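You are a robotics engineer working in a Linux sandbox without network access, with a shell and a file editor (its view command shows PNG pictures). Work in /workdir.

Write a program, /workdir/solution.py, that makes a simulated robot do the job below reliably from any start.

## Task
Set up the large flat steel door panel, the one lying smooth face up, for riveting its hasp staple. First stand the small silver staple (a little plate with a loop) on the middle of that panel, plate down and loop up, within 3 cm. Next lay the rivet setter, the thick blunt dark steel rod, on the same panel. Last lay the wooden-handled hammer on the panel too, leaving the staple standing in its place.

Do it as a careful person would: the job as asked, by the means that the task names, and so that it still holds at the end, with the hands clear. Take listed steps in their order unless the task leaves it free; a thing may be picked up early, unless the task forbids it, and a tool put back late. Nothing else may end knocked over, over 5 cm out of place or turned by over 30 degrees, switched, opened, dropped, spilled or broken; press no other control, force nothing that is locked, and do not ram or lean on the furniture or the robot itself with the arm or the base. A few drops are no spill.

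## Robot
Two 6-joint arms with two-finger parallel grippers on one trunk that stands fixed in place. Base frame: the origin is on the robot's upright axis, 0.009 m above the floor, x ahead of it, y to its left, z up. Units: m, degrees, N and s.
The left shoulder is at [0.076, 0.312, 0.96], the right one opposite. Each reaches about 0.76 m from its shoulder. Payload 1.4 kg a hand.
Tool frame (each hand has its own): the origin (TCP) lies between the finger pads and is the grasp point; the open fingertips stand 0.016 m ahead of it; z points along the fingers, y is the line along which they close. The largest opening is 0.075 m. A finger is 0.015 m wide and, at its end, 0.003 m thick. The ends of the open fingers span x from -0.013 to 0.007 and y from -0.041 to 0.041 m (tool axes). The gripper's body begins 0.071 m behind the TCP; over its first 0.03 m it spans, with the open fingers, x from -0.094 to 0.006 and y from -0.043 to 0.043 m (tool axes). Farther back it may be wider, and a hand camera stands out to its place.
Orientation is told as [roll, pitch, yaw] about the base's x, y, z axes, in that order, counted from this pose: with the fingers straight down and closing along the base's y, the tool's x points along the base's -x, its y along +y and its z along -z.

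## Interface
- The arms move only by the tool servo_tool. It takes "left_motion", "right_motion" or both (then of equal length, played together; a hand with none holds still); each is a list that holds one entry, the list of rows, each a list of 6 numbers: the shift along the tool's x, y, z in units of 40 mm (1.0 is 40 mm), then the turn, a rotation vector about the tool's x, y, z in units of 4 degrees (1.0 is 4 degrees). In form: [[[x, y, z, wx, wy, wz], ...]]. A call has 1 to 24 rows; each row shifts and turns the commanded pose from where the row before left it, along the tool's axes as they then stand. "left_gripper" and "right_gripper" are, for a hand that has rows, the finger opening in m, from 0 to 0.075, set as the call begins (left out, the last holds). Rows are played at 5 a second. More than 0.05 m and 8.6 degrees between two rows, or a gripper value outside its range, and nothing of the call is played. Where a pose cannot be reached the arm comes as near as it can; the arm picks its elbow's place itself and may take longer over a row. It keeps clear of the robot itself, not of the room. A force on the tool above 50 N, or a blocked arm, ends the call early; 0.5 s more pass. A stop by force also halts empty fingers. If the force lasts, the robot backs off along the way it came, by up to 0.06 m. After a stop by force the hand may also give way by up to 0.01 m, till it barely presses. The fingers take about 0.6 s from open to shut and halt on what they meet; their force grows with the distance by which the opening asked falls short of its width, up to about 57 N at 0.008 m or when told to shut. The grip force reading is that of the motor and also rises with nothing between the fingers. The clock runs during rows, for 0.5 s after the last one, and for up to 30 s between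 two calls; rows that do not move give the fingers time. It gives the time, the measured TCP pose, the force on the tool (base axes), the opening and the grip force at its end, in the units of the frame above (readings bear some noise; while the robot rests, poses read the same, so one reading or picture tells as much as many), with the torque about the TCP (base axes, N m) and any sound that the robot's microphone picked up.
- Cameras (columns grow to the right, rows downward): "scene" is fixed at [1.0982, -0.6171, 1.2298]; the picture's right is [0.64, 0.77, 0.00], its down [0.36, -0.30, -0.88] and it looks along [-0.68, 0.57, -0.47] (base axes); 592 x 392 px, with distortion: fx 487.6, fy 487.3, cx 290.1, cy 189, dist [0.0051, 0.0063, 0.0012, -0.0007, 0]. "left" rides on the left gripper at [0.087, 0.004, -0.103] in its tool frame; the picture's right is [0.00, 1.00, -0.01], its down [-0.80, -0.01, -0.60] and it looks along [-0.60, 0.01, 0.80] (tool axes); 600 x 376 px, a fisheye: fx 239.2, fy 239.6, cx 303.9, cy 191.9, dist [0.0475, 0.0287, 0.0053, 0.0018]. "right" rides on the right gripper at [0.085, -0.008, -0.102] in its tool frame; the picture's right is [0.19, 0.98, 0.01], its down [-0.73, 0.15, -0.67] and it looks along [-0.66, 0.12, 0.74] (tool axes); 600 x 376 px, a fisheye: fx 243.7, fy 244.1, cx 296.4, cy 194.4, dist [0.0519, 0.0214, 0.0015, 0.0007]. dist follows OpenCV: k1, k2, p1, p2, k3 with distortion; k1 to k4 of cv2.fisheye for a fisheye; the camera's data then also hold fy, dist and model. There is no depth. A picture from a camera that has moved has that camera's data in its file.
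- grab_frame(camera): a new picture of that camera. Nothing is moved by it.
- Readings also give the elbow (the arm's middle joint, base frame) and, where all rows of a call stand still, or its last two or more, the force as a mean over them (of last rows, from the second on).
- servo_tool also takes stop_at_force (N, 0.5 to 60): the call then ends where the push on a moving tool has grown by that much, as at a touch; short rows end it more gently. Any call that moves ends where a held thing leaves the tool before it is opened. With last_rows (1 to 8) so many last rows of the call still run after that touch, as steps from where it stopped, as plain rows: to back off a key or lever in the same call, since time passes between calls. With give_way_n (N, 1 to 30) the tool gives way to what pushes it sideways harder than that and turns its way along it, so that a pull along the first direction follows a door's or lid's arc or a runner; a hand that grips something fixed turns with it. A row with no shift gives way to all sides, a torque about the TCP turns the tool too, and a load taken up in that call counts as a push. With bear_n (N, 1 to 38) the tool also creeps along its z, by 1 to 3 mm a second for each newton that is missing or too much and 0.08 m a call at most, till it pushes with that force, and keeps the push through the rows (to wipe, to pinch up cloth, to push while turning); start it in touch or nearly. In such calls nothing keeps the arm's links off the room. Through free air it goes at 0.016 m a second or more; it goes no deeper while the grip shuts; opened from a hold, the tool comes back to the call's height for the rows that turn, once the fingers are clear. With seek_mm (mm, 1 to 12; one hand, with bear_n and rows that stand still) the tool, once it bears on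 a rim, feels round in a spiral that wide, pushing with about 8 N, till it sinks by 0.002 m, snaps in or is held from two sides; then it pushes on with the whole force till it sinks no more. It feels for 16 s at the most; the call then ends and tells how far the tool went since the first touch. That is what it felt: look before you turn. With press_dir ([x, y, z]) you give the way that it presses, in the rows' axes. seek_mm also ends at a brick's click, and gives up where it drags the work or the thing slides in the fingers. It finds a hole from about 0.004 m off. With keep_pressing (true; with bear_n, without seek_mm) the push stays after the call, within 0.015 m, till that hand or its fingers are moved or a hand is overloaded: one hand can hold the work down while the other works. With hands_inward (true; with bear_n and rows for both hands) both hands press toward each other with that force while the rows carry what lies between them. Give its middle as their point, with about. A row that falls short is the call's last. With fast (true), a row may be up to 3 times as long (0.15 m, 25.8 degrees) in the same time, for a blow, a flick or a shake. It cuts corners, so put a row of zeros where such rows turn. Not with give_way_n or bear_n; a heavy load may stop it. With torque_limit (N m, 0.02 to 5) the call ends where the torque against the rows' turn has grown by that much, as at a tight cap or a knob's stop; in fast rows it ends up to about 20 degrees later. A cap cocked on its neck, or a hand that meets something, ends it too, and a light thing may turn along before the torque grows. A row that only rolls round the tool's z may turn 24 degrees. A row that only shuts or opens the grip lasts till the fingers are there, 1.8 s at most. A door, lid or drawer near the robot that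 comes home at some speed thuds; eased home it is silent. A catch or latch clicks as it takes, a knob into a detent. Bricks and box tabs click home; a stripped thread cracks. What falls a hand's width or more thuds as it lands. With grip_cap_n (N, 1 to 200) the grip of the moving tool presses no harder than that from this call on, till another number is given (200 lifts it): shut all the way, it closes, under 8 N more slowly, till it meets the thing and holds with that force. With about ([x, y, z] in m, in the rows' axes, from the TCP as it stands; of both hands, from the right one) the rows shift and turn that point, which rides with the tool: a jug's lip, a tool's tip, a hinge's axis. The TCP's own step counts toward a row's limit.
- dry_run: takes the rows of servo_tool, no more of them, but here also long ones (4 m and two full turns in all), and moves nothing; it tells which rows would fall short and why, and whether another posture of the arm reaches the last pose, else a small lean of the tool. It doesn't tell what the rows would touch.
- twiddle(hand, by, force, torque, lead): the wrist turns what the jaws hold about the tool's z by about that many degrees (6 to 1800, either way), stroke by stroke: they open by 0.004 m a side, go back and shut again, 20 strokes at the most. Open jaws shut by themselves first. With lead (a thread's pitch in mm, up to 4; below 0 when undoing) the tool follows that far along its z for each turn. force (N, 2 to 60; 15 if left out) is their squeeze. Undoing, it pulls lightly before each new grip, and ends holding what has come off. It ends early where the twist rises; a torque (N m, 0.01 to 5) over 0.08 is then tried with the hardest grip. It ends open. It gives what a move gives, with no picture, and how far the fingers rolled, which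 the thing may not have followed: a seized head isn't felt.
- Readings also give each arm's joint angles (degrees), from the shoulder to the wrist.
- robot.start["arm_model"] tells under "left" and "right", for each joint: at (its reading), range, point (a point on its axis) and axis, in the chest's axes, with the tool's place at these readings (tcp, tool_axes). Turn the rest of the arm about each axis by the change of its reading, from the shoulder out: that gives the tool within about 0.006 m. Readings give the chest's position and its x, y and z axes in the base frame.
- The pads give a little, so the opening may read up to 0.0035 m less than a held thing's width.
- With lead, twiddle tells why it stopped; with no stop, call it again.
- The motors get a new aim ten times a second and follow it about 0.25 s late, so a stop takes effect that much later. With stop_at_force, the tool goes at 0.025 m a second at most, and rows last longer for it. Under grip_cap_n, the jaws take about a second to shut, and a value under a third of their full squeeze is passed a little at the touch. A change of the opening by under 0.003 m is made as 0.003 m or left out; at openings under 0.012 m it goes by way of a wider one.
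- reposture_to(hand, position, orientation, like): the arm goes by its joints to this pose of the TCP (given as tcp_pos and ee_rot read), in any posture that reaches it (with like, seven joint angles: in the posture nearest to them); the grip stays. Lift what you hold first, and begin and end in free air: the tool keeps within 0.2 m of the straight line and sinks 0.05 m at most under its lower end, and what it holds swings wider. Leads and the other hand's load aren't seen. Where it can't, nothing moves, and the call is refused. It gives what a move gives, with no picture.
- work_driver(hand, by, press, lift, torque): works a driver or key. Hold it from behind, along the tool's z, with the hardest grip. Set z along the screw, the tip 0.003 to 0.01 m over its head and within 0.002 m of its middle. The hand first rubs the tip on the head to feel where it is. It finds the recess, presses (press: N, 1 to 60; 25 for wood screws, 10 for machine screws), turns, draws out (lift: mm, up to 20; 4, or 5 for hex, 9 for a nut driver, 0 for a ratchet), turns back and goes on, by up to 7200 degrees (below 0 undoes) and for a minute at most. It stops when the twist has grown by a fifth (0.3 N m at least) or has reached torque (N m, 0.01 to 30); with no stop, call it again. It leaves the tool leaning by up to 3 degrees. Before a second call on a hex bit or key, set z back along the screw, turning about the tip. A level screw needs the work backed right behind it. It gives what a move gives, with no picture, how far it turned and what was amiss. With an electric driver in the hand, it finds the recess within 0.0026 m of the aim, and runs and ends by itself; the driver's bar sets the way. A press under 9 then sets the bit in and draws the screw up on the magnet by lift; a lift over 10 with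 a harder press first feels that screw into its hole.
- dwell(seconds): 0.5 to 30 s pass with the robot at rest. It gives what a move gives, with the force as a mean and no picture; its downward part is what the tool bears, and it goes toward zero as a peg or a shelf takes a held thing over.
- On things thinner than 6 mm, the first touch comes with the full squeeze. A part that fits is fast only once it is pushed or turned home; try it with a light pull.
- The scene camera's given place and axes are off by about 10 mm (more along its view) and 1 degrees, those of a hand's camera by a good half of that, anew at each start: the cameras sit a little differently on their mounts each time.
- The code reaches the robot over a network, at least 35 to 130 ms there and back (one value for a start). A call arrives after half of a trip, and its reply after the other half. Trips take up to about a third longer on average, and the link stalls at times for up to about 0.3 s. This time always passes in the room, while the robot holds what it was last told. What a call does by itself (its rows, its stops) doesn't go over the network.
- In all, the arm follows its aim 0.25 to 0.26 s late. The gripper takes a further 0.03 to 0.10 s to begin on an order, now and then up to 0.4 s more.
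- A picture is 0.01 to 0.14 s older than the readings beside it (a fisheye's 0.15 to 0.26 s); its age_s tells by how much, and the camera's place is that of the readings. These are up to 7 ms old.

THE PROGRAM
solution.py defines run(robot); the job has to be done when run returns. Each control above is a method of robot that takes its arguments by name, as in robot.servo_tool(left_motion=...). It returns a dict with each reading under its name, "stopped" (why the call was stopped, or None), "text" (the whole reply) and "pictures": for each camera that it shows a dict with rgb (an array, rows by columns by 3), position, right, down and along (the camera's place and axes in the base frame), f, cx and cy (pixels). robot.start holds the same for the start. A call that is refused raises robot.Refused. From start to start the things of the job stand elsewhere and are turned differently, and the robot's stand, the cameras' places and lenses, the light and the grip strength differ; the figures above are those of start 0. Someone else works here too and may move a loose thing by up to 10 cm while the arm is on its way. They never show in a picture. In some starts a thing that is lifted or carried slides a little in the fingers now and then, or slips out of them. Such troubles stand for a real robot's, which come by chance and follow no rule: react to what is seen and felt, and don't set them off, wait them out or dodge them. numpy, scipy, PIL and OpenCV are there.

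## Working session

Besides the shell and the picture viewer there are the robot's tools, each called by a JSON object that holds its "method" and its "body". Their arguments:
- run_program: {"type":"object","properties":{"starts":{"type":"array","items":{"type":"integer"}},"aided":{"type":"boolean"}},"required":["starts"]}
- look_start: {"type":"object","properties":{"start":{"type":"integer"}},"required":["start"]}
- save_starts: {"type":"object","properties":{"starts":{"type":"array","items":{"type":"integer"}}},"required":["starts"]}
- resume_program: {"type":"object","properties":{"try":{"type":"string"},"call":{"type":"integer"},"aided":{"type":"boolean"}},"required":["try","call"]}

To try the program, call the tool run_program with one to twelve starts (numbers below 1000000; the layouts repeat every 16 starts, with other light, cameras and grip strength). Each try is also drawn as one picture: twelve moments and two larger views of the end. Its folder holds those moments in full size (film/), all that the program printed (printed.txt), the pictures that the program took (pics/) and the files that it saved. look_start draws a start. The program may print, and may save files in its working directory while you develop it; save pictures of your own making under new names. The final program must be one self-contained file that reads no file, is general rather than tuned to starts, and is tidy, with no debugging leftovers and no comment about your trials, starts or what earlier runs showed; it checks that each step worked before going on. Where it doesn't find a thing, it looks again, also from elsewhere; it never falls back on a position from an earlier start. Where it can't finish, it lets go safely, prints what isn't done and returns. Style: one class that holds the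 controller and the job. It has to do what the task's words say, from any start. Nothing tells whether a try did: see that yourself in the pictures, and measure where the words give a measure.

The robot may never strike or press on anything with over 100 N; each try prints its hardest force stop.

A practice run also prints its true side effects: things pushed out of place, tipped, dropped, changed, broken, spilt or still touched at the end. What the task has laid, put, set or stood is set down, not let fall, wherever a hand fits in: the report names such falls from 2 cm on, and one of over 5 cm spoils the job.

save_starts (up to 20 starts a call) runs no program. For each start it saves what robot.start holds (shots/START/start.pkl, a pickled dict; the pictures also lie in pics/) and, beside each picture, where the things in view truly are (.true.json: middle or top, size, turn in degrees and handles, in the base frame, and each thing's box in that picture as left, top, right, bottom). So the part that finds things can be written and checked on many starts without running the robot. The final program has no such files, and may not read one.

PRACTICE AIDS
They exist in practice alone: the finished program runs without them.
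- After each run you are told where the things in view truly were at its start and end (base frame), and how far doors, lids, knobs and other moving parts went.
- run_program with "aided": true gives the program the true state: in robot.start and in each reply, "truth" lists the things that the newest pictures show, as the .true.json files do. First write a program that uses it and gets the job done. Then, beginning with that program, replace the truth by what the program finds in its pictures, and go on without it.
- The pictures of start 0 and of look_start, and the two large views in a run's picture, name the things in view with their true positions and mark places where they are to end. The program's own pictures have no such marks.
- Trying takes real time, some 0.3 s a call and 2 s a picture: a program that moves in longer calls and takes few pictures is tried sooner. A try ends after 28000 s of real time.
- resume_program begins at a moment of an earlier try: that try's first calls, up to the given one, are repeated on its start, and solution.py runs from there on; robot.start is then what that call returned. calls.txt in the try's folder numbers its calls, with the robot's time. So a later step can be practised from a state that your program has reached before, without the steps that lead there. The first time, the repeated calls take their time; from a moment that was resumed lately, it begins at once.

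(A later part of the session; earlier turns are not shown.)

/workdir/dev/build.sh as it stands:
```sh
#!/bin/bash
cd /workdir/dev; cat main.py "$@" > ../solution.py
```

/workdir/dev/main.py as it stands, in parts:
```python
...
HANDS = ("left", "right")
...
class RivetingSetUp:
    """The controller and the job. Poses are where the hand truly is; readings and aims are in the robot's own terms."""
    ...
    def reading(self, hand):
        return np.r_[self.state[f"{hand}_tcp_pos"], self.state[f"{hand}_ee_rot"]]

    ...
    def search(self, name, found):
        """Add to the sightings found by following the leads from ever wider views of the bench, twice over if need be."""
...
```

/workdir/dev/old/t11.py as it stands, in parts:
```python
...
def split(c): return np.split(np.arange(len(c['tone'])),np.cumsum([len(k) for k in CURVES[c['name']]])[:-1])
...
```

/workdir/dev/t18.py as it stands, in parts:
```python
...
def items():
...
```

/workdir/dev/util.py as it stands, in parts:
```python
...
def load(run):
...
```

```bash
cd /workdir; for s in 227 228 230; do echo == $s; grep -E "LOCATED|PLAN|TAKEN|LOST|!!|leads|shift|ASTRAY|DROP|FAILED|END" runs/020_start$s/trace.txt | cut -c1-200; done; for s in 229 235; do echo == $s; grep -E "LOCATED|LOST|!!|NOT" runs/020_start$s/trace.txt | tail -4| cut -c1-200; done
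```

```text
== 227
  20.1   leads hammer [ 0.545 -0.354  0.754] yaw 352 L 0.37 | hammer [ 0.812 -0.444  0.754] yaw 243 L 0.31 | hammer [0.289 0.295 0.754] yaw 178 L 0.30
  30.0 LOCATED hammer [ 0.55  -0.356  0.754] yaw 352 L 0.61  mid 0.404 margin -0.191
  30.0   leads setter [0.509 0.38  0.754] yaw 172 L 0.43 | setter [ 0.285 -0.269  0.754] yaw 80 L 0.31
  38.2 LOCATED setter [0.505 0.38  0.754] yaw 172 L 0.72  mid 0.337 margin -0.097
  38.2   leads staple [0.322 0.47  0.754] yaw 30 L 0.77 | staple [ 0.522 -0.599  0.754] yaw 68 L 0.36
  43.7 LOCATED staple [0.319 0.471 0.754] yaw 30 L 0.87  mid 0.460 margin -0.211
  43.7 PLAN staple left cost 0.3 rise 0.045 [ 0.317  0.469  0.777  0.    -8.    30.   ] [  0.48    0.05    0.807   0.     -8.    -30.761] gap 0.101
  52.2 LOCATED staple [0.317 0.47  0.754] yaw 30 L 0.87  mid 0.461 margin -0.212
  52.2 PLAN staple left cost 0.3 rise 0.045 [ 0.315  0.468  0.777  0.    -8.    30.   ] [  0.479   0.048   0.807   0.     -8.    -30.993] gap 0.101
  54.1     shift [0.7 0.  0. ] shows True steep 0.84 staple [0.318 0.47  0.754] yaw 30 L 0.87
  58.8       TAKEN off [-1.2 -0.1 -0.4  0.1  0.2 -0.1] lag [-0.1  0.   0. ] w 0.0013 load 0.0
  86.8 LOCATED staple [0.486 0.045 0.784] yaw 150 L 0.91 IN PLACE mid 0.005 margin 0.137
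  90.6 LOCATED setter [0.502 0.382 0.754] yaw 172 L 0.71  mid 0.341 margin -0.101
  90.6 PLAN setter left cost 1.0 rise 0.045 [ 0.499  0.383  0.775  0.    -8.    -7.5  ] [  0.513   0.213   0.805   0.     -8.    -11.365] gap 0.048
  94.1     shift [ 1.2 -2.4  0. ] shows True steep 0.85 setter [0.503 0.38  0.754] yaw 172 L 0.62
  99.4       TAKEN off [ 1.9 -0.2 -0.8  0.2  0.1 -0.2] lag [-0.1  0.1 -1.1] w 0.0246 load 0.0
 120.5 LOCATED setter [0.511 0.21  0.784] yaw 165 L 0.57 IN PLACE mid 0.166 margin 0.071
 127.3 LOCATED hammer [ 0.552 -0.36   0.754] yaw 352 L 0.61  mid 0.410 margin -0.198
 127.3 PLAN hammer right cost 3.9 rise 0.051 [  0.515  -0.355   0.774   0.    -38.     -8.   ] [  0.557  -0.102   0.803   0.    -38.    -26.253] gap 0.018
 131.6     shift [-1.7  1.1  0. ] shows True steep 0.62 hammer [ 0.55  -0.359  0.754] yaw 349 L 0.42
 139.6 !! stopped in row 1 (right hand): the force on the tool passed its limit at 50 N (the readings are from after the stop); the commanded pose is now the measured one []
 139.6       NOT TAKEN off [-6.3 -4.7  3.8 -1.6  1.8 -0. ] lag [0. 0. 0.] w 0.0443 load 0.0
 146.6 LOCATED hammer [ 0.548 -0.356  0.754] yaw 354 L 0.56  mid 0.406 margin -0.193
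 146.6 PLAN hammer right cost 4.4 rise 0.052 [  0.489  -0.349   0.773   0.    -41.     -6.5  ] [  0.537  -0.092   0.803   0.    -41.    -26.253] gap 0.012
 150.2     shift [-2.  -5.1  0. ] shows True steep 0.52 hammer [ 0.544 -0.361  0.754] yaw 352 L 0.41
 157.9 !! stopped in row 2 (right hand): the force on the tool passed its limit at 55 N (the readings are from after the stop); the commanded pose is now the measured one []
 157.9       NOT TAKEN off [-1.4  2.4  0.7  0.6  1.  -0.1] lag [0. 0. 0.] w 0.042 load 0.0
 165.0 LOCATED hammer [ 0.551 -0.36   0.756] yaw 354 L 0.57  mid 0.410 margin -0.198
 165.0 PLAN hammer right cost 4.7 rise 0.055 [  0.471  -0.353   0.775   0.    -41.     -5.5  ] [  0.519  -0.082   0.804   0.    -41.    -26.157] gap 0.012
 168.9     shift [-3.2 -1.8  0. ] shows True steep 0.50 hammer [ 0.541 -0.362  0.756] yaw 353 L 0.41
 177.6       TAKEN off [-2.1 -0.5 -1.4  0.4  0.7 -0. ] lag [ 4.  -0.7  1.3] w 0.0229 load 0.0
 209.4 LOCATED hammer [ 0.599 -0.12   0.786] yaw 334 L 0.53 IN PLACE mid 0.199 margin 0.031
 217.8 LOCATED staple [0.485 0.046 0.786] yaw 150 L 0.90 IN PLACE mid 0.005 margin 0.138
 220.5 LOCATED setter [0.511 0.211 0.786] yaw 168 L 0.63 IN PLACE mid 0.166 margin 0.073
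 227.9 LOCATED hammer [ 0.598 -0.118  0.786] yaw 334 L 0.50 IN PLACE mid 0.198 margin 0.032
 232.4 END cpu 25 pictures 28
== 228
  21.2   leads hammer [ 0.58  -0.34   0.738] yaw 354 L 0.38 | hammer [0.567 0.437 0.739] yaw 104 tilt 9 roll 0 L 0.27 | hammer [ 0.285 -0.308  0.738] yaw 169 L 0.27
  31.4 LOCATED hammer [ 0.591 -0.338  0.738] yaw 354 L 0.62  mid 0.349 margin -0.139
  31.4   leads setter [0.5   0.33  0.738] yaw -3 L 0.55
  40.0 LOCATED setter [0.499 0.329 0.739] yaw 0 L 0.67  mid 0.330 margin -0.092
  40.0   leads staple [0.354 0.369 0.739] yaw 52 L 0.71 | staple [ 0.775 -0.538  0.739] yaw 30 L 0.35
  45.4 LOCATED staple [0.353 0.371 0.739] yaw 52 L 0.90  mid 0.399 margin -0.163
  45.4 PLAN staple left cost 0.7 rise 0.044 [  0.351   0.367   0.762   0.    -14.     52.5  ] [  0.492   0.008   0.791   0.    -14.    -34.07 ] gap 0.087
  53.5 LOCATED staple [0.351 0.371 0.74 ] yaw 52 L 0.92  mid 0.399 margin -0.163
  53.5 PLAN staple left cost 0.7 rise 0.044 [  0.349   0.367   0.763   0.    -14.     52.5  ] [  0.486   0.007   0.792   0.    -14.    -34.517] gap 0.089
  58.0     shift None shows True steep 0.80 staple [0.362 0.372 0.74 ] yaw 8 L 0.17
  58.0       NOT TAKEN off [ 3.5  0.1 46.3 -0.5 -0.1 -0.1] lag [3.4 0.  2.3] w 0.0262 load 0.0
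  67.5 LOCATED staple [0.381 0.302 0.741] yaw 52 L 0.82  mid 0.323 margin -0.091
  67.5 PLAN staple left cost 1.2 rise 0.044 [  0.377   0.297   0.764   0.    -26.     52.5  ] [  0.487   0.01    0.793   0.    -26.    -34.214] gap 0.037
  72.6     shift [-0.7 -2.8  0. ] shows True steep 0.72 staple [0.38  0.299 0.741] yaw 52 L 0.84
  78.6       TAKEN off [-0.   0.4  0.9 -0.2 -0.2  0.4] lag [-0.1  0.7  0. ] w 0.0011 load 0.0
 103.9 LOCATED staple [ 0.493 -0.002  0.769] yaw 142 L 0.84 IN PLACE mid 0.009 margin 0.131
 107.7 LOCATED setter [0.499 0.327 0.741] yaw -3 L 0.69  mid 0.329 margin -0.093
 107.7 PLAN setter left cost 1.0 rise 0.044 [ 0.496  0.327  0.762  0.    -8.    -2.812] [ 0.515  0.166  0.79   0.    -8.    -8.846] gap 0.044
 109.9     shift [0.  3.6 0. ] shows True steep 0.81 setter [0.499 0.331 0.741] yaw -3 L 0.60
 118.9       TAKEN off [ 0.1  1.   0.2 -0.   0.3  0.1] lag [-0.2  0.9 -0.3] w 0.0238 load 0.0
 120.9 !! stopped in row 6 (left hand): the held thing left the tool; the commanded pose is now the measured one []
 120.9       LOST off [-0.7  0.5  1.1  0.1  0.1  0.1] lag [0. 0. 0.] w 0.0 load 3.0
 126.5 LOCATED setter [0.492 0.328 0.74 ] yaw -3 L 0.74  mid 0.328 margin -0.093
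 126.5 PLAN setter left cost 1.0 rise 0.044 [ 0.489  0.328  0.761  0.    -8.    -2.813] [ 0.506  0.167  0.79   0.    -8.    -8.804] gap 0.043
 129.8     shift [2.4 2.4 0. ] shows True steep 0.84 setter [0.494 0.331 0.74 ] yaw 0 L 0.63
 135.8       TAKEN off [ 2.   0.8  1.3  0.2 -0.2 -0.1] lag [0.4 0.4 0. ] w 0.0238 load 0.0
 156.8 LOCATED setter [0.5   0.161 0.769] yaw 170 L 0.72 IN PLACE mid 0.160 margin 0.072
 164.2 LOCATED hammer [ 0.592 -0.335  0.74 ] yaw 352 L 0.61  mid 0.348 margin -0.136
 164.2 PLAN hammer right cost 3.2 rise 0.046 [  0.555  -0.329   0.759   0.    -44.     -8.   ] [  0.56   -0.141   0.788   0.    -44.    -24.02 ] gap 0.012
 168.1     shift [-2.1 -7.2  0. ] shows True steep 0.58 hammer [ 0.589 -0.342  0.74 ] yaw 350 L 0.35
 174.6       NOT TAKEN off [-22.5   2.6  12.9  -0.8   6.1   0.1] lag [-0.1 -0.3  3.2] w 0.0517 load 0.0
 181.8 LOCATED hammer [ 0.588 -0.336  0.74 ] yaw 354 L 0.61  mid 0.348 margin -0.137
 181.8 PLAN hammer right cost 3.5 rise 0.048 [  0.529  -0.329   0.759   0.    -44.     -6.5  ] [  0.54   -0.133   0.788   0.    -44.    -24.02 ] gap 0.013
 185.5     shift [ 1.5 -8.4  0. ] shows True steep 0.54 hammer [ 0.592 -0.344  0.74 ] yaw 350 L 0.36
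 191.9       NOT TAKEN off [-22.9   1.2  13.4  -1.    5.1   0.1] lag [-0.3 -0.6  3.7] w 0.0513 load 0.0
 199.3 LOCATED hammer [ 0.589 -0.335  0.74 ] yaw 354 L 0.59  mid 0.348 margin -0.137
 199.3 PLAN hammer right cost 3.7 rise 0.049 [  0.509  -0.326   0.759   0.    -44.     -6.5  ] [  0.521  -0.124   0.788   0.    -44.    -24.02 ] gap 0.013
 203.0     shift None shows True steep 0.47 hammer [ 0.579 -0.347  0.74 ] yaw 354 L 0.21
 211.4 !! stopped in row 2 (right hand): the force on the tool passed its limit at 52 N (the readings are from after the stop); the commanded pose is now the measured one []
 211.4       NOT TAKEN off [ 5.4  1.2  5.1 -0.6  0.7  0.4] lag [0. 0. 0.] w 0.0425 load 0.0
 219.0 LOCATED hammer [ 0.591 -0.32   0.744] yaw 354 L 0.60  mid 0.339 margin -0.128
 219.0 PLAN hammer right cost 4.0 rise 0.050 [  0.491  -0.309   0.762   0.    -44.     -6.5  ] [  0.504  -0.11    0.791   0.    -44.    -23.759] gap 0.013
 223.0     shift None shows True steep 0.45 hammer [ 0.579 -0.321  0.744] yaw 360 L 0.25
 223.0       NOT TAKEN off [-12.5  -1.4  80.3   0.    2.   -0.3] lag [-12.6  -1.3  -5.6] w 0.0519 load 0.0
 229.9 LOCATED hammer [ 0.591 -0.319  0.744] yaw 354 L 0.61  mid 0.336 margin -0.126
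 229.9 PLAN hammer right cost 4.1 rise 0.054 [  0.556  -0.315   0.764   0.    -32.     -6.5  ] [  0.563  -0.138   0.792   0.    -32.    -23.784] gap 0.037
 233.3     shift [-5.6 -2.2  0. ] shows True steep 0.55 hammer [ 0.579 -0.322  0.744] yaw 360 L 0.32
 241.6       TAKEN off [-1.9 -3.3  1.1 -0.4 -0.7 -0.4] lag [-3.4 -2.6 -0.5] w 0.0198 load 0.0
 269.4 LOCATED hammer [ 0.595 -0.142  0.772] yaw 336 L 0.63 IN PLACE mid 0.178 margin 0.015
 272.4 LOCATED staple [0.493 0.011 0.772] yaw 142 L 0.57 IN PLACE mid 0.010 margin 0.130
 281.0 LOCATED setter [0.498 0.167 0.771] yaw 170 L 0.70 IN PLACE mid 0.159 margin 0.072
 289.1 LOCATED hammer [ 0.586 -0.148  0.771] yaw 334 L 0.62 IN PLACE mid 0.181 margin 0.020
 293.9 END cpu 29 pictures 37
== 230
  21.8   leads hammer [ 0.719 -0.419  0.831] yaw 10 L 0.37 | hammer [ 0.446 -0.66   0.831] yaw 99 L 0.34 | hammer [ 0.445 -0.495  0.831] yaw 272 L 0.30
  32.1 LOCATED hammer [ 0.722 -0.415  0.831] yaw 10 L 0.49  mid 0.378 margin -0.148
  32.1   leads setter [ 0.458 -0.647  0.831] yaw 87 L 0.37 | setter [0.67  0.318 0.831] yaw 172 L 0.36 | setter [0.429 0.241 0.831] yaw 96 L 0.30
  48.2 LOCATED setter [0.67  0.318 0.832] yaw 175 L 0.50  mid 0.364 margin -0.104
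  48.2   leads staple [0.493 0.265 0.832] yaw 82 L 0.72 | staple [ 0.477 -0.432  0.832] yaw 98 L 0.36
  53.7    look 13 left st_close0 gain 0 ASTRAY panel [  0.652  -0.047   0.864 -85.857   1.141]
  72.4    look 18 left P gain 0 ASTRAY panel [  0.658  -0.045   0.861 -84.383   1.144]
  72.4 LOCATED staple [0.493 0.264 0.829] yaw 82 L 0.80  mid 0.351 margin -0.073
  72.4 PLAN staple left cost 2.9 rise 0.047 [  0.491   0.256   0.851   0.    -38.     82.5  ] [  0.645  -0.033   0.883   0.    -48.    -29.662] gap 0.018
  81.1    look 20 left st_close0 gain 0 ASTRAY panel [  0.653  -0.047   0.867 -84.447   1.129]
  99.5    look 25 left P gain 0 ASTRAY panel [  0.657  -0.046   0.862 -84.643   1.14 ]
  99.5 LOCATED staple [0.492 0.264 0.83 ] yaw 82 L 0.81  mid 0.352 margin -0.074
  99.5 PLAN staple left cost 2.9 rise 0.047 [  0.491   0.256   0.852   0.    -38.     82.5  ] [  0.644  -0.034   0.884   0.    -48.    -29.777] gap 0.018
 106.2     shift [-2.8 -4.7  0. ] shows True steep 0.69 staple [0.489 0.259 0.83 ] yaw 82 L 0.76
 112.5       TAKEN off [ 0.9 -0.3  1.8 -0.1  0.   0.2] lag [-0.4  0.4  0.5] w 0.0014 load 0.0
 146.7 LOCATED staple [ 0.662 -0.029  0.863] yaw 142 L 0.48 IN PLACE mid 0.012 margin 0.140
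 154.8 LOCATED setter [0.669 0.317 0.833] yaw 178 L 0.52  mid 0.361 margin -0.101
 154.8 PLAN setter left cost 1.9 rise 0.047 [  0.663   0.317   0.854   0.    -32.     -1.875] [  0.635   0.135   0.885   0.    -32.      4.65 ] gap 0.053
 158.4     shift [3.5 0.  0. ] shows True steep 0.69 setter [0.672 0.317 0.833] yaw 172 L 0.47
 167.6       TAKEN off [ 0.1 -1.6  1.3 -0.1 -0.2  0.2] lag [ 0.1 -0.8  1.5] w 0.0265 load 0.0
 170.4 !! stopped in row 8 (left hand): the held thing left the tool; the commanded pose is now the measured one []
 170.4       LOST off [ 8.6  0.7 11.7  0.1 -2.7 -0.1] lag [0. 0. 0.] w 0.0 load 2.9
 176.4 LOCATED setter [0.68  0.322 0.835] yaw 8 L 0.51  mid 0.366 margin -0.103
 176.4 PLAN setter left cost 2.0 rise 0.047 [  0.674   0.321   0.855   0.    -35.      7.5  ] [  0.645   0.135   0.887   0.    -35.      4.845] gap 0.052
 179.9     shift [ 1.1 -0.   0. ] shows True steep 0.68 setter [0.681 0.322 0.835] yaw 8 L 0.55
 187.0       TAKEN off [-1.1  0.2 -2.5  0.   0.4 -0. ] lag [ 0.  -0.7 -0.9] w 0.0265 load 0.0
 189.4 !! stopped in row 7 (left hand): the held thing left the tool; the commanded pose is now the measured one []
 189.4       LOST off [14.7  0.2 30.9 -0.9 -6.   0.6] lag [0. 0. 0.] w 0.0 load 2.7
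 195.4 LOCATED setter [0.665 0.323 0.836] yaw 10 L 0.55  mid 0.365 margin -0.106
 195.4 PLAN setter left cost 1.9 rise 0.047 [  0.659   0.322   0.856   0.    -32.     10.313] [  0.626   0.134   0.888   0.    -32.      4.712] gap 0.053
 199.0     shift [10.1  3.5  0. ] shows True steep 0.68 setter [0.676 0.326 0.836] yaw 10 L 0.48
 210.2       TAKEN off [-0.5 -0.2 -1.6  0.  -0.  -0.1] lag [ 0.1 -1.3 -0.2] w 0.0267 load 0.0
 238.1 LOCATED setter [0.623 0.138 0.866] yaw 8 L 0.58 IN PLACE mid 0.186 margin 0.075
 245.5 LOCATED hammer [ 0.718 -0.413  0.835] yaw 11 L 0.39  mid 0.373 margin -0.146
 245.5 PLAN hammer right cost 6.2 rise 0.060 [  0.613  -0.433   0.854   0.    -41.     11.   ] [  0.672  -0.189   0.886   0.    -41.     34.475] gap 0.010
 249.2     shift [ 0.  -5.5  0. ] shows True steep 0.46 hammer [ 0.711 -0.42   0.835] yaw 10 L 0.37
 257.9       TAKEN off [0.6 1.6 0.3 0.2 0.3 0.1] lag [0.  1.3 0.5] w 0.026 load 0.0
 260.4 !! stopped in row 8 (right hand): the held thing left the tool; the commanded pose is now the measured one []
 260.4       LOST off [18.1 -6.7  6.5 -3.5 -4.2  2.6] lag [0. 0. 0.] w 0.0 load 4.7
 266.8 LOCATED hammer [ 0.711 -0.415  0.835] yaw 12 L 0.48  mid 0.374 margin -0.146
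 266.8 PLAN hammer right cost 5.9 rise 0.057 [  0.628  -0.433   0.854   0.    -41.     12.   ] [  0.678  -0.178   0.885   0.    -41.     34.325] gap 0.010
 270.5     shift [ 0.2 -4.5  0. ] shows True steep 0.53 hammer [ 0.71  -0.42   0.835] yaw 10 L 0.38
 279.8       TAKEN off [ 0.3  1.4  0.9  0.7 -0.3 -0.3] lag [-0.5  1.5 -0.1] w 0.0248 load 0.0
 312.3 LOCATED hammer [ 0.749 -0.139  0.866] yaw 34 L 0.39 IN PLACE mid 0.132 margin 0.023
 315.0 LOCATED staple [ 0.662 -0.032  0.866] yaw 142 L 0.52 IN PLACE mid 0.012 margin 0.137
 323.2 LOCATED setter [0.619 0.137 0.866] yaw 8 L 0.62 IN PLACE mid 0.187 margin 0.074
 331.1 LOCATED hammer [ 0.75  -0.138  0.866] yaw 34 L 0.40 IN PLACE mid 0.132 margin 0.023
 335.7 END cpu 37 pictures 43
== 229
 193.4 LOCATED hammer [ 0.613 -0.186  0.829] yaw 19 L 0.50 IN PLACE mid 0.134 margin 0.033
 196.0 LOCATED staple [ 0.535 -0.08   0.829] yaw 135 L 0.78 IN PLACE mid 0.006 margin 0.142
 204.1 LOCATED setter [0.563 0.101 0.829] yaw 171 L 0.62 IN PLACE mid 0.177 margin 0.081
 212.2 LOCATED hammer [ 0.613 -0.187  0.829] yaw 16 L 0.49 IN PLACE mid 0.136 margin 0.031
== 235
 184.7 LOCATED hammer [ 0.571 -0.205  0.853] yaw 316 L 0.52 IN PLACE mid 0.194 margin 0.037
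 187.5 LOCATED staple [ 0.511 -0.016  0.853] yaw 142 L 0.84 IN PLACE mid 0.004 margin 0.143
 195.3 LOCATED setter [0.529 0.163 0.853] yaw 162 L 0.62 IN PLACE mid 0.185 margin 0.068
 202.3 LOCATED hammer [ 0.57  -0.204  0.853] yaw 316 L 0.55 IN PLACE mid 0.194 margin 0.037
```

```bash
cd /workdir; awk '$1>=127 && $1<=180' runs/020_start227/trace.txt | cut -c1-200; echo; awk '$1>=164 && $1<=245' runs/020_start228/trace.txt | cut -c1-200; sed -n 95,135p runs/020_start228/calls.txt | cut -c1-220; ls runs/020_start228 runs/020_start228/film
```

```text
 127.3    look 18 right ha_close0 gain 0  panel [  0.484   0.044   0.784 -86.253   1.057]
 127.3     seen 18 hammer [ 0.552 -0.36   0.754] yaw 352 L 0.61 | hammer [ 0.645 -0.484  0.754] yaw 136 L 0.27
 127.3 LOCATED hammer [ 0.552 -0.36   0.754] yaw 352 L 0.61  mid 0.410 margin -0.198
 127.3 PLAN hammer right cost 3.9 rise 0.051 [  0.515  -0.355   0.774   0.    -38.     -8.   ] [  0.557  -0.102   0.803   0.    -38.    -26.253] gap 0.018
 131.6    look 19 right ha_hover gain 0  panel [  0.484   0.044   0.784 -86.253   1.057]
 131.6     shift [-1.7  1.1  0. ] shows True steep 0.62 hammer [ 0.55  -0.359  0.754] yaw 349 L 0.42
 138.8       settled off [-8.7  0.5  1.2 -0.3  2.5 -0.1] lag [-27.9   1.7   7.7] w 0.0519 load 0.0
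 139.6 !! stopped in row 1 (right hand): the force on the tool passed its limit at 50 N (the readings are from after the stop); the commanded pose is now the measured one []
 139.6       NOT TAKEN off [-6.3 -4.7  3.8 -1.6  1.8 -0. ] lag [0. 0. 0.] w 0.0443 load 0.0
 146.6    look 20 right ha_close0 gain 0  panel [  0.484   0.044   0.784 -86.253   1.057]
 146.6     seen 20 hammer [ 0.548 -0.356  0.754] yaw 354 L 0.56 | hammer [ 0.542 -0.374  0.754] yaw 335 L 0.25
 146.6 LOCATED hammer [ 0.548 -0.356  0.754] yaw 354 L 0.56  mid 0.406 margin -0.193
 146.6 PLAN hammer right cost 4.4 rise 0.052 [  0.489  -0.349   0.773   0.    -41.     -6.5  ] [  0.537  -0.092   0.803   0.    -41.    -26.253] gap 0.012
 150.2    look 21 right ha_hover gain 30  panel [  0.485   0.044   0.785 -86.157   1.055]
 150.2     shift [-2.  -5.1  0. ] shows True steep 0.52 hammer [ 0.544 -0.361  0.754] yaw 352 L 0.41
 157.1       settled off [-7.5  0.9 -0.8 -0.1  2.2 -0.1] lag [-22.2   9.2  -1. ] w 0.0519 load 0.0
 157.9 !! stopped in row 2 (right hand): the force on the tool passed its limit at 55 N (the readings are from after the stop); the commanded pose is now the measured one []
 157.9       NOT TAKEN off [-1.4  2.4  0.7  0.6  1.  -0.1] lag [0. 0. 0.] w 0.042 load 0.0
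 165.0    look 22 right ha_close0 gain 0  panel [  0.485   0.044   0.785 -86.157   1.055]
 165.0     seen 22 hammer [ 0.551 -0.36   0.756] yaw 354 L 0.57 | hammer [ 0.579 -0.498  0.756] yaw 135 L 0.28
 165.0 LOCATED hammer [ 0.551 -0.36   0.756] yaw 354 L 0.57  mid 0.410 margin -0.198
 165.0 PLAN hammer right cost 4.7 rise 0.055 [  0.471  -0.353   0.775   0.    -41.     -5.5  ] [  0.519  -0.082   0.804   0.    -41.    -26.157] gap 0.012
 168.9    look 23 right ha_hover gain 33  panel [  0.486   0.044   0.786 -86.228   1.054]
 168.9     shift [-3.2 -1.8  0. ] shows True steep 0.50 hammer [ 0.541 -0.362  0.756] yaw 353 L 0.41
 175.9       settled off [-6.1  0.3 -2.6  0.2  1.6  0.1] lag [-27.5  -1.7  -5.9] w 0.0519 load 0.0
 177.6       TAKEN off [-2.1 -0.5 -1.4  0.4  0.7 -0. ] lag [ 4.  -0.7  1.3] w 0.0229 load 0.0

 164.2    look 23 right ha_close0 gain 0  panel [  0.494  -0.001   0.769 -84.02    1.036]
 164.2     seen 23 hammer [ 0.592 -0.335  0.74 ] yaw 352 L 0.61 | hammer [ 0.579 -0.305  0.742] yaw 326 tilt 17 roll 0 L 0.26
 164.2 LOCATED hammer [ 0.592 -0.335  0.74 ] yaw 352 L 0.61  mid 0.348 margin -0.136
 164.2 PLAN hammer right cost 3.2 rise 0.046 [  0.555  -0.329   0.759   0.    -44.     -8.   ] [  0.56   -0.141   0.788   0.    -44.    -24.02 ] gap 0.012
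 168.1    look 24 right ha_hover gain 0  panel [  0.494  -0.001   0.769 -84.02    1.036]
 168.1     shift [-2.1 -7.2  0. ] shows True steep 0.58 hammer [ 0.589 -0.342  0.74 ] yaw 350 L 0.35
 173.3       settled off [-22.4   3.    9.7  -0.7   5.4   0.1] lag [-17.4   0.2  14.6] w 0.0515 load 0.0
 174.6       NOT TAKEN off [-22.5   2.6  12.9  -0.8   6.1   0.1] lag [-0.1 -0.3  3.2] w 0.0517 load 0.0
 181.8    look 25 right ha_close0 gain 0  panel [  0.494  -0.001   0.769 -84.02    1.036]
 181.8     seen 25 hammer [ 0.588 -0.336  0.74 ] yaw 354 L 0.61 | hammer [ 0.582 -0.307  0.742] yaw 326 tilt 13 roll 0 L 0.27
 181.8 LOCATED hammer [ 0.588 -0.336  0.74 ] yaw 354 L 0.61  mid 0.348 margin -0.137
 181.8 PLAN hammer right cost 3.5 rise 0.048 [  0.529  -0.329   0.759   0.    -44.     -6.5  ] [  0.54   -0.133   0.788   0.    -44.    -24.02 ] gap 0.013
 185.5    look 26 right ha_hover gain 0  panel [  0.494  -0.001   0.769 -84.02    1.036]
 185.5     shift [ 1.5 -8.4  0. ] shows True steep 0.54 hammer [ 0.592 -0.344  0.74 ] yaw 350 L 0.36
 190.7       settled off [-22.6   2.    9.7  -0.8   4.9   0. ] lag [-17.4  -1.7  13.9] w 0.0513 load 0.0
 191.9       NOT TAKEN off [-22.9   1.2  13.4  -1.    5.1   0.1] lag [-0.3 -0.6  3.7] w 0.0513 load 0.0
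 199.3    look 27 right ha_close0 gain 0  panel [  0.494  -0.001   0.769 -84.02    1.036]
 199.3     seen 27 hammer [ 0.589 -0.335  0.74 ] yaw 354 L 0.59 | hammer [ 0.58  -0.309  0.741] yaw 328 tilt 15 roll 0 L 0.27
 199.3 LOCATED hammer [ 0.589 -0.335  0.74 ] yaw 354 L 0.59  mid 0.348 margin -0.137
 199.3 PLAN hammer right cost 3.7 rise 0.049 [  0.509  -0.326   0.759   0.    -44.     -6.5  ] [  0.521  -0.124   0.788   0.    -44.    -24.02 ] gap 0.013
 203.0    look 28 right ha_hover gain 25  panel [  0.496   0.005   0.772 -83.759   1.03 ]
 203.0     shift None shows True steep 0.47 hammer [ 0.579 -0.347  0.74 ] yaw 354 L 0.21
 210.5       settled off [-8.3  0.6  1.6 -0.3  2.  -0.1] lag [-21.2  -1.9  10.2] w 0.0519 load 0.0
 211.4 !! stopped in row 2 (right hand): the force on the tool passed its limit at 52 N (the readings are from after the stop); the commanded pose is now the measured one []
 211.4       NOT TAKEN off [ 5.4  1.2  5.1 -0.6  0.7  0.4] lag [0. 0. 0.] w 0.0425 load 0.0
 219.0    look 29 right ha_close0 gain 0  panel [  0.496   0.005   0.772 -83.759   1.03 ]
 219.0     seen 29 hammer [ 0.591 -0.32   0.744] yaw 354 L 0.60 | hammer [ 0.478 -0.384  0.744] yaw 71 L 0.25
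 219.0 LOCATED hammer [ 0.591 -0.32   0.744] yaw 354 L 0.60  mid 0.339 margin -0.128
 219.0 PLAN hammer right cost 4.0 rise 0.050 [  0.491  -0.309   0.762   0.    -44.     -6.5  ] [  0.504  -0.11    0.791   0.    -44.    -23.759] gap 0.013
 223.0    look 30 right ha_hover gain 36  panel [  0.497   0.003   0.773 -83.784   1.029]
 223.0     shift None shows True steep 0.45 hammer [ 0.579 -0.321  0.744] yaw 360 L 0.25
 223.0       NOT TAKEN off [-12.5  -1.4  80.3   0.    2.   -0.3] lag [-12.6  -1.3  -5.6] w 0.0519 load 0.0
 229.9    look 31 right ha_close0 gain 0  panel [  0.497   0.003   0.773 -83.784   1.029]
 229.9     seen 31 hammer [ 0.591 -0.319  0.744] yaw 354 L 0.61 | hammer [ 0.566 -0.325  0.744] yaw 346 L 0.29
 229.9 LOCATED hammer [ 0.591 -0.319  0.744] yaw 354 L 0.61  mid 0.336 margin -0.126
 229.9 PLAN hammer right cost 4.1 rise 0.054 [  0.556  -0.315   0.764   0.    -32.     -6.5  ] [  0.563  -0.138   0.792   0.    -32.    -23.784] gap 0.037
 233.3    look 32 right ha_hover gain 0  panel [  0.497   0.003   0.773 -83.784   1.029]
 233.3     shift [-5.6 -2.2  0. ] shows True steep 0.55 hammer [ 0.579 -0.322  0.744] yaw 360 L 0.32
 239.9       settled off [ 1.5 -0.4  1.7  0.1 -0.3 -0.3] lag [-13.2   0.1   0.8] w 0.0519 load 0.0
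 241.6       TAKEN off [-1.9 -3.3  1.1 -0.4 -0.7 -0.4] lag [-3.4 -2.6 -0.5] w 0.0198 load 0.0
95 143.6 s servo_tool
96 144.8 s servo_tool
97 146.2 s servo_tool
98 147.4 s servo_tool
99 148.9 s servo_tool
100 149.9 s servo_tool
101 151.2 s servo_tool
102 152.4 s servo_tool
103 153.7 s servo_tool
104 155.3 s servo_tool
105 156.8 s servo_tool
106 156.9 s grab_frame
107 160.8 s servo_tool
108 164.2 s servo_tool
109 164.4 s grab_frame
110 168.1 s servo_tool
111 168.3 s grab_frame
112 170.4 s servo_tool
113 171.5 s servo_tool
114 173.3 s servo_tool
115 174.6 s servo_tool
116 175.6 s servo_tool
117 176.8 s servo_tool
118 178.7 s servo_tool
119 179.6 s servo_tool
120 181.8 s servo_tool
121 181.9 s grab_frame
122 185.5 s servo_tool
123 185.6 s grab_frame
124 187.8 s servo_tool
125 188.8 s servo_tool
126 190.7 s servo_tool
127 191.9 s servo_tool
128 193.2 s servo_tool
129 194.4 s servo_tool
130 196.2 s servo_tool
131 197.1 s servo_tool
132 199.3 s servo_tool
133 199.5 s grab_frame
134 203.0 s servo_tool
135 203.1 s grab_frame
runs/020_start228:
calls.txt
film
film.png
log.pkl
pics
printed.txt
solution.py
trace.txt

runs/020_start228/film:
00_0s.png
01_19s.png
02_45s.png
03_65s.png
04_83s.png
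05_101s.png
06_128s.png
07_151s.png
08_180s.png
09_214s.png
10_252s.png
11_294s.png
```

View /workdir/runs/020_start228/film.png

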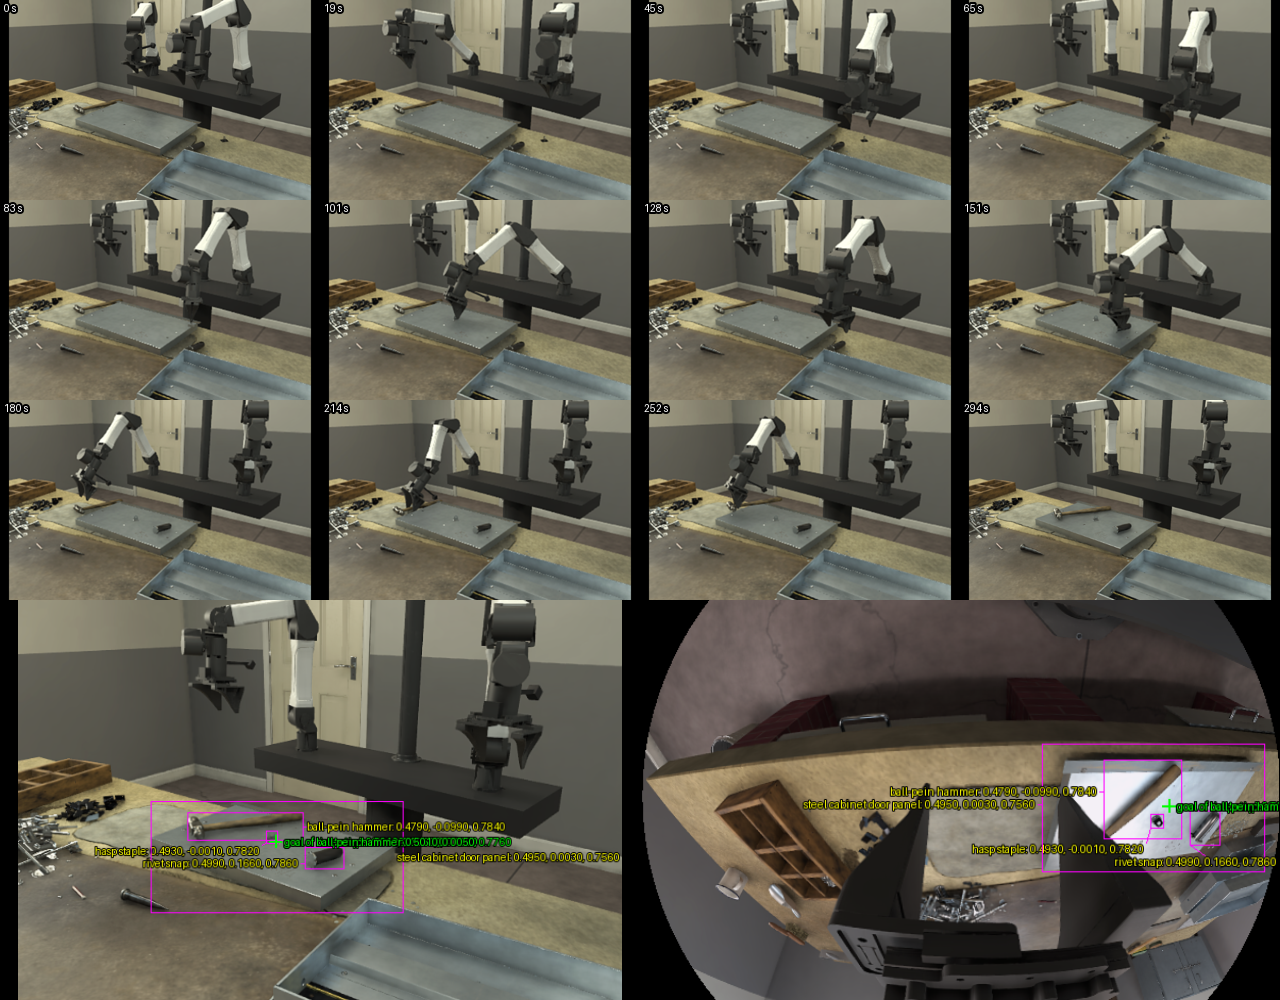

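```bash
cd /workdir/dev; cat > exp4.py <<'E'

def run(robot):
    import pickle
    np.set_printoptions(suppress=True,linewidth=200,precision=4)
    j=RivetingSetUp.__new__(RivetingSetUp); j.robot=robot; j.state=robot.start
    j.aim={h:j.reading(h) for h in HANDS}
    st=robot.dwell(seconds=0.6); print('force',st['right_wrist_force'],st['right_torque'],st['right_tcp_pos'],st['right_ee_rot'],st['right_joint angles'])
    robot.grab_frame(camera='right'); robot.grab_frame(camera='scene')
    for pos,rot in (([.42,-.10,.86],[0,-50,-80]),([.42,-.12,.87],[0,-70,-80]),([.40,-.12,.90],[0,-95,-75])):
        try:
            robot.reposture_to(hand='left',position=pos,orientation=rot); robot.dwell(seconds=.6); robot.grab_frame(camera='left')
        except robot.Refused as e: print(e)
E
./build.sh exp4.py
```

```text
(no output)
```

{"method": "resume_program", "body": {"try": "020_start228", "call": 114}}

```text
start 228: the program ran to its end; ended at 183 s after 12 calls; force stops 0; side effects: none; picture: runs/021_start228/film.png
truly, at the start (base frame, m): hasp staple middle [0.352, 0.37, 0.751], turned -35.0 degrees; steel cabinet door panel middle [0.495, 0.003, 0.756], turned -83.0 degrees; rivet snap middle [0.494, 0.331, 0.755], turned -83.0 degrees; ball-pein hammer middle [0.452, -0.324, 0.753], turned -7.0 degrees; left drawer middle [0.445, 0.39, 0.561], slid to 0.0374 (shut 0.0, open 0.313)
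truly, at the end (base frame, m): hasp staple middle [0.493, -0.001, 0.782], turned -125.0 degrees; steel cabinet door panel middle [0.495, 0.003, 0.756], turned -83.0 degrees; rivet snap middle [0.499, 0.166, 0.786], turned -87.0 degrees; ball-pein hammer middle [0.452, -0.324, 0.753], turned -7.0 degrees; black hinge middle [0.645, -0.517, 0.744], turned -140.0 degrees; sheet offcut middle [0.672, -0.502, 0.746], turned -91.0 degrees; hinge leaf middle [0.647, -0.519, 0.742], turned to 0.0 degrees (shut 0.0, open -180.0); hinge leaf middle [0.63, -0.533, 0.748], turned to 0.0 degrees (shut 0.0, open -180.0); black hinge middle [0.633, -0.533, 0.746], turned -105.0 degrees; black hinge middle [0.597, -0.548, 0.742], turned -145.0 degrees; black hinge middle [0.589, -0.55, 0.748], turned -145.0 degrees; hinge leaf middle [0.59, -0.553, 0.745], turned to -13.9 degrees (shut 0.0, open -180.0); hinge leaf middle [0.601, -0.554, 0.752], turned to -86.9 degrees (shut 0.0, open -180.0); hinge leaf middle [0.657, -0.531, 0.747], turned to -18.3 degrees (shut 0.0, open -180.0); hinge leaf middle [0.576, -0.566, 0.753], turned to 0.0 degrees (shut 0.0, open -180.0); black hinge middle [0.689, -0.514, 0.742], turned -123.0 degrees
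truly, parts that move: left drawer slides from 0 (shut) to 313 (open) mm: 37.4 at the start, 37.4 to 37.4 on the way, 37.4 at the end; hinge leaf turns from 0 (shut) to -180 (open) degrees: 0 at the start, 0 to 0 on the way, 0 at the end; hinge leaf turns from 0 (shut) to -180 (open) degrees: 0 at the start, 0 to 0 on the way, 0 at the end; hinge leaf turns from 0 (shut) to -180 (open) degrees: -58.8 at the start, -58.8 to -58.8 on the way, -58.8 at the end; hinge leaf turns from 0 (shut) to -180 (open) degrees: -86.9 at the start, -86.9 to -86.9 on the way, -86.9 at the end; hinge leaf turns from 0 (shut) to -180 (open) degrees: 0 at the start, 0 to 0 on the way, 0 at the end; hinge leaf turns from 0 (shut) to -180 (open) degrees: 0 at the start, 0 to 0 on the way, 0 at the end; front bolt guide slides from 28 (shut) to 81 (open) mm: 39.2 at the start, 39.2 to 39.2 on the way, 39.2 at the end
force [-22.3, 4.3, 26.4] [-0.32, 0.69, -0.32] [0.5336, -0.3357, 0.7703] [4.2, -44.2, -12.2] [-4.4, 37.5, 0.0, 117.6, -19.3, 91.2, 5.6]
```

```bash
cd /workdir; ls runs/021_start228/pics | tail -8; cd dev; python - <<'E'
import glob,cv2,numpy as np
fs=sorted(glob.glob('../runs/021_start228/pics/*.png'))[-5:]
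ims=[cv2.resize(cv2.imread(f),(750,470)) for f in fs]+[np.zeros((470,750,3),np.uint8)]
cv2.imwrite('a.png',np.vstack([np.hstack(ims[i:i+2]) for i in (0,2,4)]))
E
```

```text
142_scene.json
142_scene.png
145_left.json
145_left.png
148_left.json
148_left.png
151_left.json
151_left.png
```

View /workdir/dev/a.png

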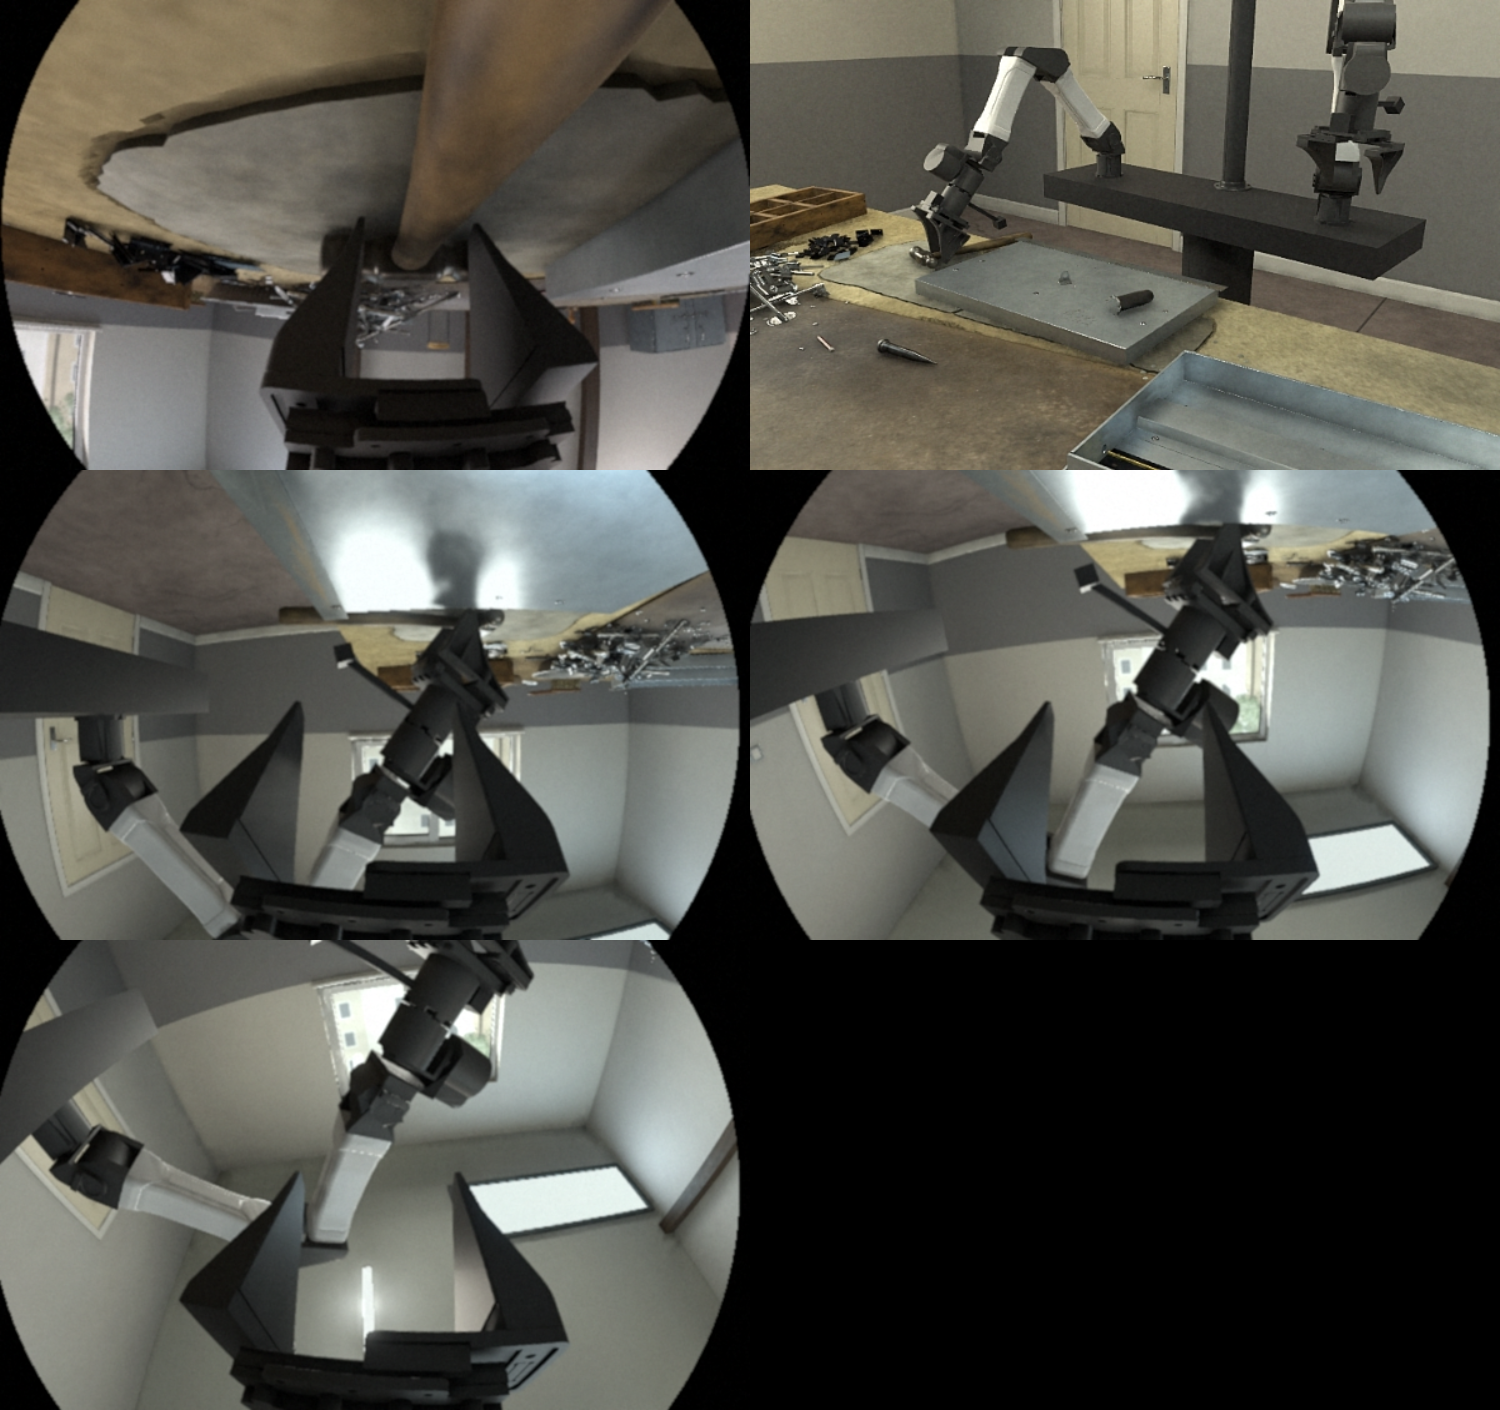

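```bash
cd /workdir; cd dev; python - <<'E'
import pickle,glob,numpy as np
np.set_printoptions(suppress=True,precision=1,linewidth=200)
for f in sorted(glob.glob('../runs/007_start*/log.pkl')):
    L=pickle.load(open(f,'rb'))
    r={}
    for d in L:
        if d['cam'] in('left','right'):
            r.setdefault(d['tag'].split('_')[-1].rstrip('0123456789'),[]).append(np.linalg.norm(d['state'][d['cam']+'_wrist_force']))
    print(f.split('/')[2],{k:(round(np.median(v)),round(max(v))) for k,v in r.items()})
E
cd ..; grep -h "settled" runs/01[1-9]_*/trace.txt runs/020*/trace.txt | python -c "
import sys,re,numpy as np
np.set_printoptions(suppress=True,precision=1,linewidth=200)
R=[]
for l in sys.stdin:
    a=re.findall(r'\[([^\]]*)\]',l); R.append(np.r_[np.array(a[0].split(),float)[:3],np.array(a[1].split(),float),float(re.search(r'w (\S+)',l)[1])*1000])
R=np.array(R); n=np.linalg.norm(R[:,3:6],axis=1); print(len(R),np.percentile(n,[50,75,90,95])); print(R[n>11])"
```

```text
007_start1 {'P': (5, 7), 'S': (8, 14), 'view': (7, 11), 'hover': (2, 9), 'over': (7, 11)}
007_start10 {'P': (5, 6), 'S': (7, 8), 'view': (7, 14), 'hover': (4, 6), 'over': (9, 13)}
007_start12 {'P': (5, 7), 'S': (7, 11), 'view': (7, 11), 'hover': (3, 9), 'over': (8, 15)}
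007_start13 {'P': (5, 7), 'S': (7, 8), 'view': (6, 13), 'hover': (2, 8), 'over': (7, 11)}
007_start14 {'P': (6, 7), 'S': (6, 6), 'view': (8, 11), 'hover': (5, 8), 'over': (8, 12)}
007_start15 {'P': (3, 5), 'S': (8, 10), 'view': (7, 14), 'hover': (4, 7), 'over': (7, 11)}
007_start2 {'P': (5, 5), 'S': (7, 8), 'view': (8, 14), 'hover': (2, 8), 'over': (7, 9)}
007_start22 {'P': (4, 7), 'S': (8, 13), 'view': (7, 10), 'hover': (5, 8), 'over': (9, 16)}
007_start38 {'P': (5, 6), 'S': (7, 10), 'view': (8, 11), 'hover': (3, 13), 'over': (9, 17)}
007_start8 {'P': (5, 6), 'S': (6, 7), 'view': (6, 11), 'hover': (2, 11), 'over': (7, 9)}
169 [ 5.6  7.8 21.2 31.2]
[[ 12.2  -3.   21.4  15.2  -0.4  27.6  51.5]
 [ 11.2  -3.1  21.8  14.2  -1.   28.6  52. ]
 [ 18.4  -2.7  29.4  23.9   0.7  42.9  51.8]
 [ 17.9  -2.6  29.4  22.9   1.1  43.7  51.7]
 [ 13.2  -2.1  28.   19.3   0.6  40.8  51.5]
 [-14.7   3.   -1.7 -33.2   4.6 -30.   51.8]
 [-19.1  -0.    0.3 -41.8  -0.5 -25.3  51.4]
 [  7.6  -0.3  21.6  12.6   0.3  27.9  51.8]
 [ -3.6  -0.5   5.3 -13.1   1.2  16.2  51.4]
 [  0.7  -0.4   3.9  -0.6   1.2  14.2  51.8]
 [-18.9  -1.3  25.6 -18.9  -1.9  19.2  51.5]
 [ -9.    2.3  28.6   4.6   2.4  36.9  51.2]
 [ -7.    3.2  28.6   7.2   1.   37.2  51.2]
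 [  1.9  -0.3   4.    2.4  -3.4  13.5  51.5]
 [ -2.6   3.1   8.8  -7.2   4.3  12.2  51.5]
 [  0.6   0.4   1.2   2.8  -2.3  10.4  51.8]
 [ -8.7   0.5   1.2 -27.9   1.7   7.7  51.9]
 [ -7.5   0.9  -0.8 -22.2   9.2  -1.   51.9]
 [ -6.1   0.3  -2.6 -27.5  -1.7  -5.9  51.9]
 [-22.4   3.    9.7 -17.4   0.2  14.6  51.5]
 [-22.6   2.    9.7 -17.4  -1.7  13.9  51.3]
 [ -8.3   0.6   1.6 -21.2  -1.9  10.2  51.9]
 [  1.5  -0.4   1.7 -13.2   0.1   0.8  51.9]]
```

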